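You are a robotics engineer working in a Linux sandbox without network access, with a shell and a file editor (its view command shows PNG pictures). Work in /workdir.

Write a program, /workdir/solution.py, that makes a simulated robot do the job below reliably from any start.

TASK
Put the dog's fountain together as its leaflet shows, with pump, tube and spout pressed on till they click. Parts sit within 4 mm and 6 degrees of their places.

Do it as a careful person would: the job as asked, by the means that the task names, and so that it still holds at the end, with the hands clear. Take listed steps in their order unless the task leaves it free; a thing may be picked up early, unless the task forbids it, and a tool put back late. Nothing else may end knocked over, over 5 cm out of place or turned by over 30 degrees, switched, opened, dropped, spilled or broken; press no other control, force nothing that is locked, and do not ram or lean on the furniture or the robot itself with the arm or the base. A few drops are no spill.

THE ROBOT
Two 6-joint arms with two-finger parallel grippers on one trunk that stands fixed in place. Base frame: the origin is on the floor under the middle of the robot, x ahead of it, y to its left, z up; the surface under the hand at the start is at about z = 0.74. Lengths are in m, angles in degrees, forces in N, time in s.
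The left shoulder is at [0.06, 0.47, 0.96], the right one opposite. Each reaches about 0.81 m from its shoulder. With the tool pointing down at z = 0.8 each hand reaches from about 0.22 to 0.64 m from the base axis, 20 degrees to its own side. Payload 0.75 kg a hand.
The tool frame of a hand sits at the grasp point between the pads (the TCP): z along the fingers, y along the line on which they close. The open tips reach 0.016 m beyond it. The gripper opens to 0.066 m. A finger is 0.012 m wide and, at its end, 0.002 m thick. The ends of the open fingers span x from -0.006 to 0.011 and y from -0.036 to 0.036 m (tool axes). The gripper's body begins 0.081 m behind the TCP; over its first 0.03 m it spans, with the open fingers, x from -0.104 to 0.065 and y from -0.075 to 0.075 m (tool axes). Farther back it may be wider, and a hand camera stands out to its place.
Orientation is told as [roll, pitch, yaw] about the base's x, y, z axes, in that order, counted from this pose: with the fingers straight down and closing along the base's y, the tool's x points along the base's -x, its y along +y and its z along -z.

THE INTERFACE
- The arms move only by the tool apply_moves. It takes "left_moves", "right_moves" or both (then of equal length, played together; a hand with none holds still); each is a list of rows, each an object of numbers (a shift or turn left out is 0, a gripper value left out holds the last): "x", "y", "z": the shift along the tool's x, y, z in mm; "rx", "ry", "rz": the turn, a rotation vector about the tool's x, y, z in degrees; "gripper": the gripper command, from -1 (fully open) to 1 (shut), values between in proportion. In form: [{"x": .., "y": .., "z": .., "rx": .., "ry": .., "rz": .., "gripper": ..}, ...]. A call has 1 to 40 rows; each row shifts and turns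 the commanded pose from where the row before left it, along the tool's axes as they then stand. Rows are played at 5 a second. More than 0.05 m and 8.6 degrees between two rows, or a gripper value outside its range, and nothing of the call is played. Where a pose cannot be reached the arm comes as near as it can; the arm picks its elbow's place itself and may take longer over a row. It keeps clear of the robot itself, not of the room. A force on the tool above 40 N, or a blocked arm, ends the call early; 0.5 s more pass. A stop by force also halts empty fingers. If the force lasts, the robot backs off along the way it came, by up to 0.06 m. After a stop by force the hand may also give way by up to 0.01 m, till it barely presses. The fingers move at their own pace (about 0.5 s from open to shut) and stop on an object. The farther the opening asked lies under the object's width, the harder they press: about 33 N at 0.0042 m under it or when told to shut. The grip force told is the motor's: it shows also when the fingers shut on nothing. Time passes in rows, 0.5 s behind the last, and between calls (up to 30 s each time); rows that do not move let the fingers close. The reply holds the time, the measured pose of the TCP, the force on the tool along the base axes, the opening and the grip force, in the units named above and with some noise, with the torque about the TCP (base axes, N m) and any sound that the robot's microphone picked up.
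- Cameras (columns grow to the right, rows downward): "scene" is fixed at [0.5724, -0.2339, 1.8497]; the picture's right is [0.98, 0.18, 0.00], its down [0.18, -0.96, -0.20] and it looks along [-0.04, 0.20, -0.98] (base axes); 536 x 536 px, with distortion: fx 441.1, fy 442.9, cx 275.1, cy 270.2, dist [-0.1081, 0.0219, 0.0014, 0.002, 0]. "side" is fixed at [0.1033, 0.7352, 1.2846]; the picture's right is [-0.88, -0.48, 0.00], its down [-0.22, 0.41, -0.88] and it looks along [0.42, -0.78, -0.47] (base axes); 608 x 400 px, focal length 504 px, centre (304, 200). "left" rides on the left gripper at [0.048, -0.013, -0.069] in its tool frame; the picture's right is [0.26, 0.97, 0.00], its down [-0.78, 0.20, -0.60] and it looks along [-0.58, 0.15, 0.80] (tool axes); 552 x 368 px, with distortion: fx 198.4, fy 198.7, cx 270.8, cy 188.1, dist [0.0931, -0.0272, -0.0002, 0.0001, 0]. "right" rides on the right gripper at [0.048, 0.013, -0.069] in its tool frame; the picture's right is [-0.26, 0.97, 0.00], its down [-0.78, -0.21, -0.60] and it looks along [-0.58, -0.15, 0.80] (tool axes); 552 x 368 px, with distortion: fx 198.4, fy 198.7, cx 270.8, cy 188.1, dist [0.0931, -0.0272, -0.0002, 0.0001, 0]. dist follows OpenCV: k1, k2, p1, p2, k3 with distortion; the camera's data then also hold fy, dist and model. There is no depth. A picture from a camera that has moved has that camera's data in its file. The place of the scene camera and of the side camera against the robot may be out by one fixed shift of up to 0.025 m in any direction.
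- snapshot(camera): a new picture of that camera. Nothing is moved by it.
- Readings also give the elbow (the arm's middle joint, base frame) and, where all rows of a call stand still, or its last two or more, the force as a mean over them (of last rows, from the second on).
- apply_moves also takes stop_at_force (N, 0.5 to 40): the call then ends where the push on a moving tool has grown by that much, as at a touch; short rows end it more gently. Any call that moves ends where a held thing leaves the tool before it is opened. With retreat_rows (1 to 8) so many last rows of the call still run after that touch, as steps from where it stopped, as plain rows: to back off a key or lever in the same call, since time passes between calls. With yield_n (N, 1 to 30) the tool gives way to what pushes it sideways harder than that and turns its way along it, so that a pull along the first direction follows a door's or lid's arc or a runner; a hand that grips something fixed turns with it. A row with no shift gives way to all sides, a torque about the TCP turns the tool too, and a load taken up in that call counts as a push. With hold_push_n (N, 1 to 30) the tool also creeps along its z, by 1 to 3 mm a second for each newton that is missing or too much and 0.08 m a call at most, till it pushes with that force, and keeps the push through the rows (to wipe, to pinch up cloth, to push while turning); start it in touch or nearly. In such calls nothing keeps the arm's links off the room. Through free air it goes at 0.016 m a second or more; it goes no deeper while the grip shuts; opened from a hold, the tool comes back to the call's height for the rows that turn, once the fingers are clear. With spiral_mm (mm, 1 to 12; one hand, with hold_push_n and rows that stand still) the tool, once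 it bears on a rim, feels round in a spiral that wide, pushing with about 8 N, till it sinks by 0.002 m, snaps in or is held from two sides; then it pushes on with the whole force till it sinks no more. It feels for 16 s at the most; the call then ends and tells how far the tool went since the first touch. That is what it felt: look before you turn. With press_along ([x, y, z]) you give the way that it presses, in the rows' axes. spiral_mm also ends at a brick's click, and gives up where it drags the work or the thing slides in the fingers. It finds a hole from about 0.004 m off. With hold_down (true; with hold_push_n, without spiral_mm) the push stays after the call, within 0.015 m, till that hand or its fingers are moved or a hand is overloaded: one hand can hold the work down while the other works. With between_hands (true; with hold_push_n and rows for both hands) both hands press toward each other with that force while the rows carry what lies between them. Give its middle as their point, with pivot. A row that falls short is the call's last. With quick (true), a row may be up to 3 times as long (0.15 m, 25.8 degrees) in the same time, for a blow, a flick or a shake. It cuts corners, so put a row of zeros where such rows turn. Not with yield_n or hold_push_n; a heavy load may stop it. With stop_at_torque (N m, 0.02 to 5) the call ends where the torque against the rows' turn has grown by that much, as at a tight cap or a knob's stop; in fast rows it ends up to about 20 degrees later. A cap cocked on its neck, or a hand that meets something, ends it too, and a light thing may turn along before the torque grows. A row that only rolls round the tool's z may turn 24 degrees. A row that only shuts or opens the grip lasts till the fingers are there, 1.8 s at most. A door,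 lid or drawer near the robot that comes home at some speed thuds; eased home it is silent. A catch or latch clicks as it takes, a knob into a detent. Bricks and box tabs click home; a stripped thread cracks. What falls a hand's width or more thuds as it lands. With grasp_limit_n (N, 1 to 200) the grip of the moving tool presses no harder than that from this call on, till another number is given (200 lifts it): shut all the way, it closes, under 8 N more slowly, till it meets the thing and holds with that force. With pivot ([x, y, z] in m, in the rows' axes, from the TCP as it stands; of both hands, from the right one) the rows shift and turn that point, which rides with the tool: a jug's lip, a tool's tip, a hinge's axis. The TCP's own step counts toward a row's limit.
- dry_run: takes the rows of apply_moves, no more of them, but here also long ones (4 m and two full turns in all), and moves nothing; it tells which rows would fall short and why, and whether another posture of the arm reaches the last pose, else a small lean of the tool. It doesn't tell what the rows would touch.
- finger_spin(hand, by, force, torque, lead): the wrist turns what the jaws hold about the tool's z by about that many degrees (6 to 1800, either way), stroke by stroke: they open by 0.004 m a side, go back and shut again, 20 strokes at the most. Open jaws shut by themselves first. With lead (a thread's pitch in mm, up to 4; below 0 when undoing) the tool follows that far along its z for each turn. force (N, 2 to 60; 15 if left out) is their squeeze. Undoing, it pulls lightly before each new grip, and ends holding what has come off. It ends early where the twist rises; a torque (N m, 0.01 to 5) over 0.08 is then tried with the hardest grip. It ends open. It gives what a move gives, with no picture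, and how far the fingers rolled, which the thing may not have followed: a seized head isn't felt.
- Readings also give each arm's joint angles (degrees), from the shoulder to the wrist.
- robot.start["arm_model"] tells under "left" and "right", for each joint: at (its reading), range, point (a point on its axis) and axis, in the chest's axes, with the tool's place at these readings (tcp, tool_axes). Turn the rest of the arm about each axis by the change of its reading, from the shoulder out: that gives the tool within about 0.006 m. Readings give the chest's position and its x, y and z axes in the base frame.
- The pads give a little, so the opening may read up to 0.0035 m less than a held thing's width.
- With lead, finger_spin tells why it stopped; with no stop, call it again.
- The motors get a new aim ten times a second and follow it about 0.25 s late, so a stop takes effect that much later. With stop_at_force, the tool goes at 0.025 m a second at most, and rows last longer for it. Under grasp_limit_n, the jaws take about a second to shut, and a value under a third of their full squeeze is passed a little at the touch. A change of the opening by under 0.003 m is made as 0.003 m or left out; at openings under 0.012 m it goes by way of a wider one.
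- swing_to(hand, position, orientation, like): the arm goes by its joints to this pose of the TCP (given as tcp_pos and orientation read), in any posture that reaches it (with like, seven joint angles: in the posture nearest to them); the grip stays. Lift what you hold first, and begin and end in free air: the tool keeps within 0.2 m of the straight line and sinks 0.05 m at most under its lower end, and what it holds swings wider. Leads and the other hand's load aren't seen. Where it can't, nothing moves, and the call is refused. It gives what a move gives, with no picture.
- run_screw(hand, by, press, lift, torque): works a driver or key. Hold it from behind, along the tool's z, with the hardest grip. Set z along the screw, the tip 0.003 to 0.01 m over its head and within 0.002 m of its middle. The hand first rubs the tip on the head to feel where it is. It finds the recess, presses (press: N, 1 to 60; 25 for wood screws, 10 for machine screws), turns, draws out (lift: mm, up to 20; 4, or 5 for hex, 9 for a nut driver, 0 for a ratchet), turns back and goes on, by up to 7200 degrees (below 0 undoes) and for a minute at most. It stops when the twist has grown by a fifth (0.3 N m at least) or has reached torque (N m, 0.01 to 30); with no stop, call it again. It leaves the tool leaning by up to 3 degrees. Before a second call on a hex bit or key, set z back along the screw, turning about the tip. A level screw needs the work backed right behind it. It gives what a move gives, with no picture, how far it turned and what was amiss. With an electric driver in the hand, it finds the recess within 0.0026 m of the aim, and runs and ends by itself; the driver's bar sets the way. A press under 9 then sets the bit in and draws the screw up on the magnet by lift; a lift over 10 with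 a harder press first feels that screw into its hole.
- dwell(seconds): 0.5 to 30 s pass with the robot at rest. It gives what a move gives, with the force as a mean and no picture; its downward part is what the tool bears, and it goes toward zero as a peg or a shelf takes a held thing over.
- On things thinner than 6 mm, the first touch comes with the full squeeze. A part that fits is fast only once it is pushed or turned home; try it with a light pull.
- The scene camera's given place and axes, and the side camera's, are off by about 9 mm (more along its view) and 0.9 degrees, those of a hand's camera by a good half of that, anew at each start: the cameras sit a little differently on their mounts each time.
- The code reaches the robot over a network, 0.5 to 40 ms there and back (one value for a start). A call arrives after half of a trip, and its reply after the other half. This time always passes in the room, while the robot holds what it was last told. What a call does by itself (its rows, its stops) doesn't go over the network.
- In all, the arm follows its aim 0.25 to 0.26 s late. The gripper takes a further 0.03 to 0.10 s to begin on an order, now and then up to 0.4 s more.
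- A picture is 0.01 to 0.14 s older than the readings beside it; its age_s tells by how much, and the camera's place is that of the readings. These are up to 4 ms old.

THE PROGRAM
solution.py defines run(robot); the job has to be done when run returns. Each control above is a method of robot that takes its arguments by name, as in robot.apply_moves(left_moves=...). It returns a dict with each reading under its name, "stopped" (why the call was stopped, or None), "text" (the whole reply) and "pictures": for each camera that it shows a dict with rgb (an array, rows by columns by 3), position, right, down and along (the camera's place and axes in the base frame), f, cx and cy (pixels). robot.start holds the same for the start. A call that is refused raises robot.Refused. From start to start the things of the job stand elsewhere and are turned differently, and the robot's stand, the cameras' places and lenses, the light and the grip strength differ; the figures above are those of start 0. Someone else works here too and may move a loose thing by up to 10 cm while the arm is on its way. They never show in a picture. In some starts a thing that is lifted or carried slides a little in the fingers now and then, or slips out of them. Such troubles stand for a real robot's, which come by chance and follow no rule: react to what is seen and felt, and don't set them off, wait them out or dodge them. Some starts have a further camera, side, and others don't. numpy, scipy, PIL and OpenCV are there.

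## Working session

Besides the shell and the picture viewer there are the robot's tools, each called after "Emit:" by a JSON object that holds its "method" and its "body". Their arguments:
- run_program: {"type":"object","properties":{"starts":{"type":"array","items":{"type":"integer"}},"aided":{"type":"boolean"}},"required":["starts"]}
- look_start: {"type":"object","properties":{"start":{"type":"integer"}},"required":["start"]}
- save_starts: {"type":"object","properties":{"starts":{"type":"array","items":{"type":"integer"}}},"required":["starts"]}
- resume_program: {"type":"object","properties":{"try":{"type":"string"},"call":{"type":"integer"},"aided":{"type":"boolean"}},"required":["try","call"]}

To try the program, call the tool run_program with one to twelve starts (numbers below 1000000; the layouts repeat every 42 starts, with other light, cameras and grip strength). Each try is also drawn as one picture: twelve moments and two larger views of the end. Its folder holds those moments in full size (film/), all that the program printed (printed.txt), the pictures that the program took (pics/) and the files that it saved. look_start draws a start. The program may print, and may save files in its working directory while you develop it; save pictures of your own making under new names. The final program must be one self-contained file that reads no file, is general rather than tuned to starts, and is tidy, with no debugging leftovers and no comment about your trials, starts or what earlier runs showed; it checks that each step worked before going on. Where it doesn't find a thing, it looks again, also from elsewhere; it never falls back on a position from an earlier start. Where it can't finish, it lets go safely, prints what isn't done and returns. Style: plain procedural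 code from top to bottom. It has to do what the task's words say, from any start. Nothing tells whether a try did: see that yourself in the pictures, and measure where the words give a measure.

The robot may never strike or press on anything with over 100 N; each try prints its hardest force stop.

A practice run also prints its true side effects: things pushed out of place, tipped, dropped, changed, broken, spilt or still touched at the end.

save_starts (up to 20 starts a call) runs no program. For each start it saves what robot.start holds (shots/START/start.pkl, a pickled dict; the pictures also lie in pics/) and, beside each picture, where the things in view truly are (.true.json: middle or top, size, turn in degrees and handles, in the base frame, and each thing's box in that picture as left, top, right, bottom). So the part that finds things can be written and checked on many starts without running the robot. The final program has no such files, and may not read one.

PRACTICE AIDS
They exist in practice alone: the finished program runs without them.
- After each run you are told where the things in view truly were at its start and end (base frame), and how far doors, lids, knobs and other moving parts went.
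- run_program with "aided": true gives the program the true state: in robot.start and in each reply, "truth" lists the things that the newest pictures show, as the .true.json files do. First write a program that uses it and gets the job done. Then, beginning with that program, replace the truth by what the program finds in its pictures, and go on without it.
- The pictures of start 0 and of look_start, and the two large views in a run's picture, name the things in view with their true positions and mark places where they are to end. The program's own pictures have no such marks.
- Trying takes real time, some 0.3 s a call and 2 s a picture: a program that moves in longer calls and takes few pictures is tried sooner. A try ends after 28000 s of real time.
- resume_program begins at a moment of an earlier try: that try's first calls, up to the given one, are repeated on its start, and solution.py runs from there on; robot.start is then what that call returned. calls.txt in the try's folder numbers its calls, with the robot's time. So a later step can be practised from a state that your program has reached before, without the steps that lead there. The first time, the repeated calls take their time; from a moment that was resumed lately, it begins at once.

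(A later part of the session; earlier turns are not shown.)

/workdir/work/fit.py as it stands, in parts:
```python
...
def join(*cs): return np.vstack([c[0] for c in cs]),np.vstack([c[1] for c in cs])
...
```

Emit:
{"method": "run_program", "body": {"starts": [284,274,246,247,248,249,250,251,252,253,259,268], "aided": false}}

```text
start 284: the program ran to its end; ended at 1883 s after 980 calls; force stops 0; side effects: none; picture: runs/068_start284/film.png
truly, at the start (base frame, m): fountain basin middle [0.628, -0.115, 0.787], turned 79.0 degrees; foam ring middle [0.356, -0.226, 0.761], turned -85.0 degrees; filter tray middle [0.593, 0.222, 0.762], turned -131.0 degrees; carbon filter middle [0.409, 0.218, 0.757], turned -178.0 degrees; carbon filter middle [0.381, 0.073, 0.757], turned -150.0 degrees; drinking plate middle [0.563, -0.425, 0.762], turned -55.0 degrees; water pump middle [0.453, 0.018, 0.77], turned -89.0 degrees; riser tube middle [0.413, -0.207, 0.788], turned -90.0 degrees; spout cap middle [0.329, -0.364, 0.758], turned 153.0 degrees; beige work board middle [0.513, -0.123, 0.749], turned -90.0 degrees
truly, at the end (base frame, m): fountain basin middle [0.432, -0.019, 0.787], turned 44.0 degrees; foam ring middle [0.431, -0.018, 0.772], turned -135.0 degrees; filter tray middle [0.432, -0.02, 0.808], turned -137.0 degrees; carbon filter middle [0.474, 0.018, 0.807], turned 136.0 degrees; carbon filter middle [0.392, -0.059, 0.807], turned 153.0 degrees; drinking plate middle [0.432, -0.02, 0.83], turned 44.0 degrees; water pump middle [0.432, -0.019, 0.776], turned -103.0 degrees; riser tube middle [0.432, -0.019, 0.824], turned -121.0 degrees; spout cap middle [0.49, -0.246, 0.763], turned -66.0 degrees; folded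 blue shorts middle [0.462, 0.645, 0.764], turned -89.0 degrees; folded grey shorts middle [0.454, 0.642, 0.748], turned -91.0 degrees
Trouble: the cap is not where it was.
Trouble: the right arm stopped in row 18 (right hand): the held thing left the tool; the commanded pose is now the measured one.
Trouble: the cap is not where it was.
Trouble: the cap is not where it was.
Trouble: the cap is not where it was.
Trouble: the cap is not where it was.
Trouble: the cap is not where it was.
Trouble: the cap does not go in.
Trouble: the cap is not where it was.
Trouble: the cap is not in sight.
Not fitted: cap.

start 274: the program ran to its end; ended at 661 s after 517 calls; force stops 0; side effects: none; picture: runs/068_start274/film.png
truly, at the start (base frame, m): fountain basin middle [0.582, -0.199, 0.787], turned -12.0 degrees; foam ring middle [0.388, -0.43, 0.761], turned -160.0 degrees; filter tray middle [0.592, 0.183, 0.762], turned 126.0 degrees; carbon filter middle [0.43, 0.243, 0.757], turned 62.0 degrees; carbon filter middle [0.393, 0.102, 0.757], turned -151.0 degrees; drinking plate middle [0.581, -0.43, 0.762], turned 144.0 degrees; water pump middle [0.458, -0.04, 0.77], turned 35.0 degrees; riser tube middle [0.393, -0.241, 0.788], turned -91.0 degrees; spout cap middle [0.314, -0.18, 0.758], turned 156.0 degrees; beige work board middle [0.495, -0.158, 0.749], turned -91.0 degrees
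truly, at the end (base frame, m): fountain basin middle [0.375, -0.052, 0.787], turned -10.0 degrees; foam ring middle [0.376, -0.052, 0.772], turned -128.0 degrees; filter tray middle [0.376, -0.053, 0.808], turned 170.0 degrees; carbon filter middle [0.322, -0.045, 0.807], turned 31.0 degrees; carbon filter middle [0.432, -0.064, 0.807], turned -149.0 degrees; drinking plate middle [0.376, -0.051, 0.83], turned 170.0 degrees; water pump middle [0.375, -0.052, 0.776], turned 26.0 degrees; riser tube middle [0.375, -0.052, 0.824], turned -100.0 degrees; spout cap middle [0.375, -0.052, 0.864], turned -153.0 degrees; folded blue shorts middle [0.462, 0.545, 0.764], turned -89.0 degrees; folded grey shorts middle [0.454, 0.542, 0.748], turned -91.0 degrees
truly, parts that move: laundry light switch turns from -7 (shut) to 7 (open) degrees: 7 at the start, 7 to 7 on the way, 7 at the end
The fountain is put together.

start 246: the program ran to its end; ended at 673 s after 567 calls; force stops 0; side effects: none; picture: runs/068_start246/film.png
truly, at the start (base frame, m): fountain basin middle [0.553, -0.063, 0.787], turned -112.0 degrees; foam ring middle [0.299, -0.068, 0.761], turned 51.0 degrees; filter tray middle [0.544, 0.276, 0.762], turned 53.0 degrees; carbon filter middle [0.327, 0.176, 0.757], turned -105.0 degrees; carbon filter middle [0.317, 0.073, 0.757], turned -99.0 degrees; drinking plate middle [0.537, -0.311, 0.762], turned -168.0 degrees; water pump middle [0.471, 0.117, 0.77], turned 152.0 degrees; riser tube middle [0.337, -0.129, 0.788], turned -92.0 degrees; spout cap middle [0.347, -0.216, 0.763], turned 45.0 degrees; beige work board middle [0.44, -0.047, 0.749], turned -92.0 degrees
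truly, at the end (base frame, m): fountain basin middle [0.419, 0.0, 0.787], turned -120.0 degrees; foam ring middle [0.418, 0.001, 0.772], turned 9.0 degrees; filter tray middle [0.42, -0.001, 0.808], turned 60.0 degrees; carbon filter middle [0.449, 0.046, 0.807], turned -125.0 degrees; carbon filter middle [0.393, -0.05, 0.807], turned -129.0 degrees; drinking plate middle [0.42, 0.001, 0.83], turned -120.0 degrees; water pump middle [0.419, 0.0, 0.776], turned 121.0 degrees; riser tube middle [0.419, 0.0, 0.824], turned -103.0 degrees; spout cap middle [0.419, 0.0, 0.864], turned 55.0 degrees; folded blue shorts middle [0.412, 0.695, 0.764], turned -89.0 degrees; folded grey shorts middle [0.404, 0.692, 0.748], turned -91.0 degrees
The fountain is put together.

start 247: the program ran to its end; ended at 651 s after 513 calls; force stops 0; side effects: none; picture: runs/068_start247/film.png
truly, at the start (base frame, m): fountain basin middle [0.525, 0.013, 0.787], turned 92.0 degrees; foam ring middle [0.321, -0.001, 0.761], turned 117.0 degrees; filter tray middle [0.485, 0.375, 0.762], turned 113.0 degrees; carbon filter middle [0.441, 0.174, 0.757], turned -58.0 degrees; carbon filter middle [0.302, 0.226, 0.757], turned 93.0 degrees; drinking plate middle [0.491, -0.297, 0.762], turned -86.0 degrees; water pump middle [0.366, 0.103, 0.77], turned -151.0 degrees; riser tube middle [0.365, -0.082, 0.788], turned -84.0 degrees; spout cap middle [0.342, -0.165, 0.763], turned 109.0 degrees; beige work board middle [0.456, 0.013, 0.749], turned -84.0 degrees
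truly, at the end (base frame, m): fountain basin middle [0.423, 0.003, 0.787], turned 120.0 degrees; foam ring middle [0.423, 0.002, 0.772], turned 115.0 degrees; filter tray middle [0.422, 0.001, 0.808], turned -61.0 degrees; carbon filter middle [0.45, -0.048, 0.807], turned -60.0 degrees; carbon filter middle [0.395, 0.05, 0.807], turned 92.0 degrees; drinking plate middle [0.423, 0.003, 0.83], turned -60.0 degrees; water pump middle [0.423, 0.003, 0.776], turned -71.0 degrees; riser tube middle [0.423, 0.003, 0.824], turned -65.0 degrees; spout cap middle [0.423, 0.003, 0.864], turned 118.0 degrees; folded blue shorts middle [0.412, 0.695, 0.764], turned -89.0 degrees; folded grey shorts middle [0.404, 0.692, 0.748], turned -91.0 degrees
Trouble: the right arm stopped in row 7 (right hand): the held thing left the tool; the commanded pose is now the measured one.
The fountain is put together.

start 248: the program ran to its end; ended at 557 s after 449 calls; force stops 0; side effects: none; picture: runs/068_start248/film.png
truly, at the start (base frame, m): fountain basin middle [0.481, -0.061, 0.787], turned 86.0 degrees; foam ring middle [0.333, -0.022, 0.761], turned -53.0 degrees; filter tray middle [0.603, 0.193, 0.762], turned 133.0 degrees; carbon filter middle [0.357, 0.387, 0.757], turned -113.0 degrees; carbon filter middle [0.356, 0.226, 0.757], turned 39.0 degrees; drinking plate middle [0.466, -0.331, 0.762], turned -91.0 degrees; water pump middle [0.384, 0.109, 0.77], turned 82.0 degrees; riser tube middle [0.361, -0.09, 0.788], turned -91.0 degrees; spout cap middle [0.347, -0.162, 0.763], turned -114.0 degrees; beige work board middle [0.463, -0.007, 0.749], turned -91.0 degrees
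truly, at the end (base frame, m): fountain basin middle [0.392, 0.031, 0.787], turned 121.0 degrees; foam ring middle [0.392, 0.03, 0.772], turned -38.0 degrees; filter tray middle [0.392, 0.029, 0.808], turned 121.0 degrees; carbon filter middle [0.364, 0.077, 0.807], turned -133.0 degrees; carbon filter middle [0.421, -0.02, 0.807], turned 11.0 degrees; drinking plate middle [0.392, 0.03, 0.83], turned -59.0 degrees; water pump middle [0.392, 0.031, 0.776], turned 161.0 degrees; riser tube middle [0.392, 0.031, 0.824], turned -46.0 degrees; spout cap middle [0.392, 0.031, 0.864], turned -112.0 degrees; folded blue shorts middle [0.462, 0.745, 0.764], turned -89.0 degrees
The fountain is put together.

start 249: the program ran to its end; ended at 608 s after 499 calls; force stops 0; side effects: none; picture: runs/068_start249/film.png
truly, at the start (base frame, m): fountain basin middle [0.532, -0.017, 0.787], turned -143.0 degrees; foam ring middle [0.308, -0.004, 0.761], turned 179.0 degrees; filter tray middle [0.585, 0.206, 0.762], turned 172.0 degrees; carbon filter middle [0.351, 0.328, 0.757], turned -166.0 degrees; carbon filter middle [0.354, 0.236, 0.757], turned 11.0 degrees; drinking plate middle [0.526, -0.284, 0.762], turned -117.0 degrees; water pump middle [0.359, 0.122, 0.77], turned 107.0 degrees; riser tube middle [0.362, -0.101, 0.788], turned -91.0 degrees; spout cap middle [0.307, -0.11, 0.763], turned -174.0 degrees; beige work board middle [0.463, -0.017, 0.749], turned -91.0 degrees
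truly, at the end (base frame, m): fountain basin middle [0.428, 0.009, 0.787], turned -119.0 degrees; foam ring middle [0.429, 0.009, 0.772], turned 66.0 degrees; filter tray middle [0.429, 0.009, 0.808], turned 61.0 degrees; carbon filter middle [0.456, 0.058, 0.807], turned -137.0 degrees; carbon filter middle [0.403, -0.041, 0.807], turned -46.0 degrees; drinking plate middle [0.429, 0.01, 0.83], turned -119.0 degrees; water pump middle [0.428, 0.009, 0.776], turned 121.0 degrees; riser tube middle [0.428, 0.009, 0.824], turned -104.0 degrees; spout cap middle [0.428, 0.009, 0.864], turned 179.0 degrees
Trouble: the ring has slipped in the fingers.
The fountain is put together.

start 250: the program ran to its end; ended at 548 s after 442 calls; force stops 0; side effects: none; picture: runs/068_start250/film.png
truly, at the start (base frame, m): fountain basin middle [0.465, -0.041, 0.787], turned -89.0 degrees; foam ring middle [0.313, -0.054, 0.761], turned 1.0 degrees; filter tray middle [0.489, 0.197, 0.762], turned 97.0 degrees; carbon filter middle [0.337, 0.297, 0.757], turned 167.0 degrees; carbon filter middle [0.305, 0.189, 0.757], turned 135.0 degrees; drinking plate middle [0.538, -0.289, 0.762], turned 53.0 degrees; water pump middle [0.339, 0.091, 0.77], turned 130.0 degrees; riser tube middle [0.322, -0.129, 0.788], turned -89.0 degrees; spout cap middle [0.366, -0.248, 0.763], turned 58.0 degrees; beige work board middle [0.42, -0.042, 0.749], turned -89.0 degrees
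truly, at the end (base frame, m): fountain basin middle [0.347, 0.001, 0.787], turned -120.0 degrees; foam ring middle [0.347, 0.002, 0.772], turned -63.0 degrees; filter tray middle [0.347, 0.0, 0.808], turned 61.0 degrees; carbon filter middle [0.32, -0.049, 0.807], turned 118.0 degrees; carbon filter middle [0.375, 0.049, 0.807], turned 115.0 degrees; drinking plate middle [0.348, 0.001, 0.83], turned 61.0 degrees; water pump middle [0.347, 0.001, 0.776], turned 141.0 degrees; riser tube middle [0.347, 0.001, 0.824], turned -117.0 degrees; spout cap middle [0.347, 0.001, 0.864], turned 79.0 degrees; folded blue shorts middle [0.412, 0.695, 0.764], turned -89.0 degrees; folded grey shorts middle [0.404, 0.692, 0.748], turned -91.0 degrees
Trouble: the tray is not where it was.
The fountain is put together.

start 251: the program ran to its end; ended at 606 s after 495 calls; force stops 0; side effects: none; picture: runs/068_start251/film.png
truly, at the start (base frame, m): fountain basin middle [0.554, 0.024, 0.787], turned 118.0 degrees; foam ring middle [0.33, 0.005, 0.761], turned -91.0 degrees; filter tray middle [0.511, 0.295, 0.762], turned -97.0 degrees; carbon filter middle [0.356, 0.333, 0.757], turned -82.0 degrees; carbon filter middle [0.374, 0.197, 0.757], turned 37.0 degrees; drinking plate middle [0.47, -0.268, 0.762], turned -91.0 degrees; water pump middle [0.332, 0.095, 0.77], turned -91.0 degrees; riser tube middle [0.328, -0.08, 0.788], turned -91.0 degrees; spout cap middle [0.351, -0.305, 0.763], turned -69.0 degrees; beige work board middle [0.43, 0.003, 0.749], turned -91.0 degrees
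truly, at the end (base frame, m): fountain basin middle [0.374, 0.022, 0.787], turned 145.0 degrees; foam ring middle [0.373, 0.022, 0.772], turned -71.0 degrees; filter tray middle [0.375, 0.02, 0.808], turned 145.0 degrees; carbon filter middle [0.329, 0.052, 0.807], turned -105.0 degrees; carbon filter middle [0.42, -0.012, 0.807], turned 13.0 degrees; drinking plate middle [0.375, 0.022, 0.83], turned -35.0 degrees; water pump middle [0.374, 0.022, 0.776], turned -87.0 degrees; riser tube middle [0.374, 0.022, 0.824], turned -41.0 degrees; spout cap middle [0.374, 0.022, 0.864], turned -44.0 degrees; folded blue shorts middle [0.412, 0.695, 0.764], turned -89.0 degrees; folded grey shorts middle [0.404, 0.692, 0.748], turned -91.0 degrees
The fountain is put together.

start 252: the program ran to its end; ended at 580 s after 490 calls; force stops 0; side effects: none; picture: runs/068_start252/film.png
truly, at the start (base frame, m): fountain basin middle [0.563, -0.058, 0.787], turned -107.0 degrees; foam ring middle [0.33, -0.198, 0.761], turned 147.0 degrees; filter tray middle [0.608, 0.203, 0.762], turned 133.0 degrees; carbon filter middle [0.443, 0.308, 0.757], turned -114.0 degrees; carbon filter middle [0.383, 0.138, 0.757], turned -155.0 degrees; drinking plate middle [0.609, -0.341, 0.762], turned -114.0 degrees; water pump middle [0.388, 0.044, 0.77], turned -92.0 degrees; riser tube middle [0.381, -0.131, 0.788], turned -92.0 degrees; spout cap middle [0.435, -0.269, 0.763], turned 14.0 degrees; beige work board middle [0.484, -0.05, 0.749], turned -92.0 degrees
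truly, at the end (base frame, m): fountain basin middle [0.399, 0.021, 0.787], turned -53.0 degrees; foam ring middle [0.398, 0.02, 0.772], turned -169.0 degrees; filter tray middle [0.398, 0.021, 0.808], turned 127.0 degrees; carbon filter middle [0.364, 0.065, 0.807], turned -106.0 degrees; carbon filter middle [0.433, -0.023, 0.807], turned -174.0 degrees; drinking plate middle [0.399, 0.022, 0.83], turned -53.0 degrees; water pump middle [0.399, 0.021, 0.776], turned -33.0 degrees; riser tube middle [0.399, 0.021, 0.824], turned -21.0 degrees; spout cap middle [0.399, 0.021, 0.864], turned 41.0 degrees; folded blue shorts middle [0.462, 0.645, 0.764], turned -89.0 degrees; folded grey shorts middle [0.454, 0.642, 0.748], turned -91.0 degrees
truly, parts that move: laundry light switch turns from -7 (shut) to 7 (open) degrees: 7 at the start, 7 to 7 on the way, 7 at the end
The fountain is put together.

start 253: the program ran to its end; ended at 594 s after 491 calls; force stops 0; side effects: none; picture: runs/068_start253/film.png
truly, at the start (base frame, m): fountain basin middle [0.551, 0.023, 0.787], turned -94.0 degrees; foam ring middle [0.535, -0.191, 0.761], turned 159.0 degrees; filter tray middle [0.555, 0.233, 0.762], turned -13.0 degrees; carbon filter middle [0.394, 0.32, 0.757], turned -143.0 degrees; carbon filter middle [0.393, 0.208, 0.757], turned 16.0 degrees; drinking plate middle [0.579, -0.374, 0.762], turned -62.0 degrees; water pump middle [0.376, 0.106, 0.77], turned -132.0 degrees; riser tube middle [0.38, -0.108, 0.788], turned -91.0 degrees; spout cap middle [0.357, -0.296, 0.763], turned 141.0 degrees; beige work board middle [0.481, -0.024, 0.749], turned -91.0 degrees
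truly, at the end (base frame, m): fountain basin middle [0.362, 0.034, 0.787], turned -54.0 degrees; foam ring middle [0.363, 0.034, 0.772], turned 142.0 degrees; filter tray middle [0.364, 0.034, 0.808], turned -54.0 degrees; carbon filter middle [0.332, 0.079, 0.807], turned 173.0 degrees; carbon filter middle [0.397, -0.012, 0.807], turned 13.0 degrees; drinking plate middle [0.363, 0.035, 0.83], turned -55.0 degrees; water pump middle [0.362, 0.034, 0.776], turned -43.0 degrees; riser tube middle [0.362, 0.034, 0.824], turned -76.0 degrees; spout cap middle [0.362, 0.034, 0.864], turned 165.0 degrees; folded blue shorts middle [0.462, 0.745, 0.764], turned -89.0 degrees; folded grey shorts middle [0.454, 0.742, 0.748], turned -91.0 degrees
The fountain is put together.

start 259: the program ran to its end; ended at 634 s after 521 calls; force stops 0; side effects: none; picture: runs/068_start259/film.png
truly, at the start (base frame, m): fountain basin middle [0.513, -0.177, 0.787], turned 84.0 degrees; foam ring middle [0.321, -0.015, 0.76], turned -96.0 degrees; filter tray middle [0.583, 0.215, 0.762], turned -94.0 degrees; carbon filter middle [0.414, 0.271, 0.757], turned -28.0 degrees; carbon filter middle [0.417, 0.034, 0.757], turned -36.0 degrees; drinking plate middle [0.525, -0.451, 0.762], turned 89.0 degrees; water pump middle [0.38, 0.112, 0.77], turned 21.0 degrees; riser tube middle [0.376, -0.22, 0.788], turned -94.0 degrees; spout cap middle [0.369, -0.115, 0.763], turned -98.0 degrees; beige work board middle [0.482, -0.142, 0.749], turned -94.0 degrees
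truly, at the end (base frame, m): fountain basin middle [0.38, 0.027, 0.787], turned 140.0 degrees; foam ring middle [0.381, 0.026, 0.772], turned -59.0 degrees; filter tray middle [0.38, 0.025, 0.808], turned -39.0 degrees; carbon filter middle [0.337, 0.061, 0.807], turned -120.0 degrees; carbon filter middle [0.424, -0.011, 0.807], turned -38.0 degrees; drinking plate middle [0.381, 0.027, 0.83], turned 140.0 degrees; water pump middle [0.38, 0.027, 0.776], turned 104.0 degrees; riser tube middle [0.38, 0.027, 0.824], turned -45.0 degrees; spout cap middle [0.38, 0.027, 0.864], turned -91.0 degrees; folded blue shorts middle [0.462, 0.645, 0.764], turned -89.0 degrees; folded grey shorts middle [0.454, 0.642, 0.748], turned -91.0 degrees
The fountain is put together.

start 268: the program ran to its end; ended at 592 s after 496 calls; force stops 0; side effects: none; picture: runs/068_start268/film.png
truly, at the start (base frame, m): fountain basin middle [0.539, 0.003, 0.787], turned 172.0 degrees; foam ring middle [0.271, 0.168, 0.76], turned 0.0 degrees; filter tray middle [0.558, 0.304, 0.762], turned -5.0 degrees; carbon filter middle [0.397, 0.357, 0.757], turned 175.0 degrees; carbon filter middle [0.523, 0.161, 0.757], turned 109.0 degrees; drinking plate middle [0.528, -0.308, 0.762], turned -104.0 degrees; water pump middle [0.363, 0.17, 0.77], turned 106.0 degrees; riser tube middle [0.334, -0.037, 0.788], turned -92.0 degrees; spout cap middle [0.374, -0.18, 0.763], turned 146.0 degrees; beige work board middle [0.436, 0.045, 0.749], turned -92.0 degrees
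truly, at the end (base frame, m): fountain basin middle [0.309, 0.078, 0.787], turned 177.0 degrees; foam ring middle [0.31, 0.077, 0.772], turned 125.0 degrees; filter tray middle [0.31, 0.077, 0.808], turned -4.0 degrees; carbon filter middle [0.366, 0.073, 0.807], turned 153.0 degrees; carbon filter middle [0.254, 0.079, 0.807], turned 104.0 degrees; drinking plate middle [0.31, 0.078, 0.83], turned -3.0 degrees; water pump middle [0.309, 0.078, 0.776], turned 112.0 degrees; riser tube middle [0.309, 0.078, 0.824], turned -18.0 degrees; spout cap middle [0.309, 0.078, 0.864], turned 174.0 degrees; folded blue shorts middle [0.412, 0.745, 0.764], turned -89.0 degrees; folded grey shorts middle [0.404, 0.742, 0.748], turned -91.0 degrees
Trouble: the second filter is not where it was.
The fountain is put together.
```

```bash
cd /workdir/runs/068_start284/pics; python3 - <<'E'
import glob,json,numpy as np
fs=sorted(glob.glob('*.png'),key=lambda s:int(s.split('_')[0]))
print(' '.join(f[:-4].replace('_right','r').replace('_left','l').replace('_scene','S') for f in fs))
E
```

```text
000S 000l 000r 000_side 007S 011l 015l 019l 023l 028r 032r 036r 040r 043S 046r 051l 055S 060r 063r 083r 088S 094r 097r 110r 115r 118r 136S 141r 145r 157r 163r 166r 200r 202r 228r 230r 232r 236S 240r 245r 257r 261r 264r 281S 286r 290r 305r 309S 312l 317l 321l 330l 335l 367l 371S 376l 380l 390l 395l 398l 414l 419S 424l 427l 444l 448l 451l 466l 471S 474r 479r 483r 490r 496r 515r 518S 523r 529S 532r 537r 541r 551r 560S 563r 568r 574S 577r 580r 585r 589r 595S 598r 601r 606r 610r 616S 619r 624r 627r 633S 636r 639r 644r 648r 654S 657r 660r 665r 669r 679r 682r 685r 700r 714r 734r 748r 759r 770r 782r 794r 807r 812r 821r 826S 831r 834r 840S 843r 846r 849r 852r 856r 859r 862r 866r 869r 872r 877l 880l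 883l 886l 891r 894r 897r 900r 904r 907r 910r 914r 917r 920r 923r 927r 930r 933r 937l 941l 944l 947l 951r 955r 958r 961r 964r 967r 971r 975r 978r 981r 984r 987r 991r 994r 997r 1000r 1004l 1007l 1011l 1014l 1018r 1021r 1024r 1028r 1031r 1034r
```

View /workdir/runs/068_start284/film.png

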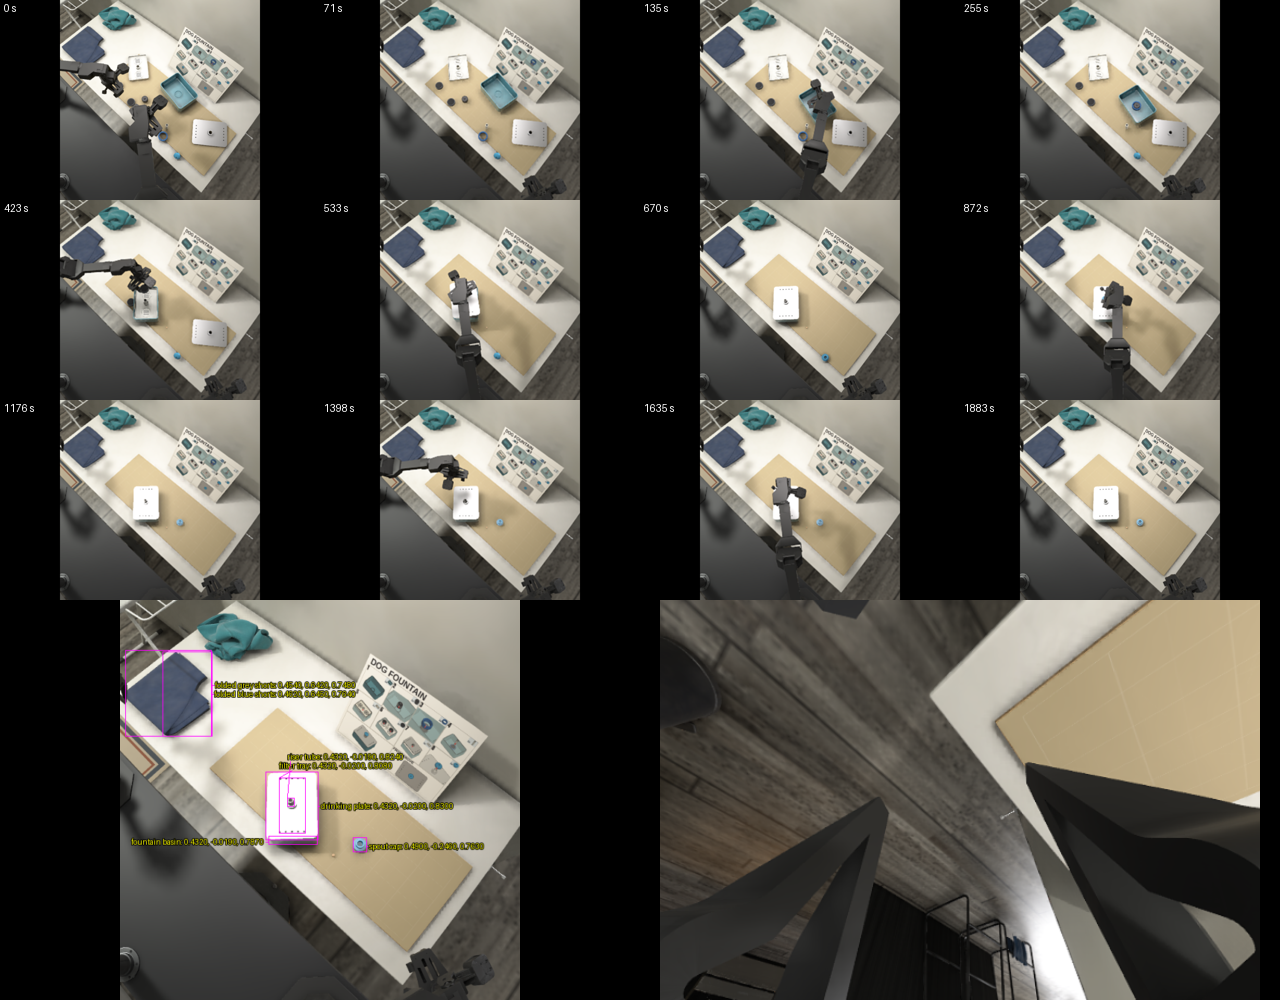

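```bash
cd /workdir; ls; ls work work/src; cmp solution.py work/final.py && echo same; wc -l solution.py work/src/*; ls runs | tail -15; cat runs/068_start284/printed.txt
```

```text
__pycache__
pics
runs
shots
solution.py
start0
work
work:
__pycache__
a.png
b.png
brief.py
build.py
cal_007_start10.pkl
cal_007_start11.pkl
calfit.py
cases.py
d23.py
dbg.py
dev.py
drops.txt
e.py
ed.py
exp.py
final.py
fit.py
full_exp.py
geo.py
held.py
hook_drop.py
hook_ring.py
hook_ring2.py
hook_short.py
ims0.pkl
lib.py
list.txt
m0.png
m12.png
m18.png
m24.png
m6.png
mont.py
o1.txt
o2.txt
plate.pkl
plot.py
poses1.pkl
r231.png
r242.png
rec.py
relerr.py
rep.py
resume.txt
rows.pkl
scat.py
sheet.py
show.py
slip0.pkl
slip1.pkl
solution_056.py
solution_063.py
src
src_030
src_032
src_038
src_040
src_044
src_046
src_047
src_049
src_055
src_056
src_060
src_068
stats.py
stub.py
t.py
t2.py
t3.py
t38.py
tbar.py
tbar2.py
tboot.py
tf2.py
tf3.py
tfall.py
tfind.py
tlost.py
tnoise.py
tnudge.py
tplan.py
tpress.py
tscene.py
tslip.py
tw2.py
twedge.py

work/src:
p0_head.py
p1_arm.py
p2_shapes.py
p3_vision.py
p4_estimate.py
p5_find.py
p6_travel.py
p7_plan.py
p8_look.py
p9_act.py
same
  2163 solution.py
   131 work/src/p0_head.py
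   279 work/src/p1_arm.py
   175 work/src/p2_shapes.py
   154 work/src/p3_vision.py
   182 work/src/p4_estimate.py
   280 work/src/p5_find.py
    58 work/src/p6_travel.py
   302 work/src/p7_plan.py
   223 work/src/p8_look.py
   362 work/src/p9_act.py
  4309 total
065_start242
066_start242
067_start242
068_start246
068_start247
068_start248
068_start249
068_start250
068_start251
068_start252
068_start253
068_start259
068_start268
068_start274
068_start284
Trouble: the cap is not where it was.
Trouble: the right arm stopped in row 18 (right hand): the held thing left the tool; the commanded pose is now the measured one.
Trouble: the cap is not where it was.
Trouble: the cap is not where it was.
Trouble: the cap is not where it was.
Trouble: the cap is not where it was.
Trouble: the cap is not where it was.
Trouble: the cap does not go in.
Trouble: the cap is not where it was.
Trouble: the cap is not in sight.
Not fitted: cap.
```

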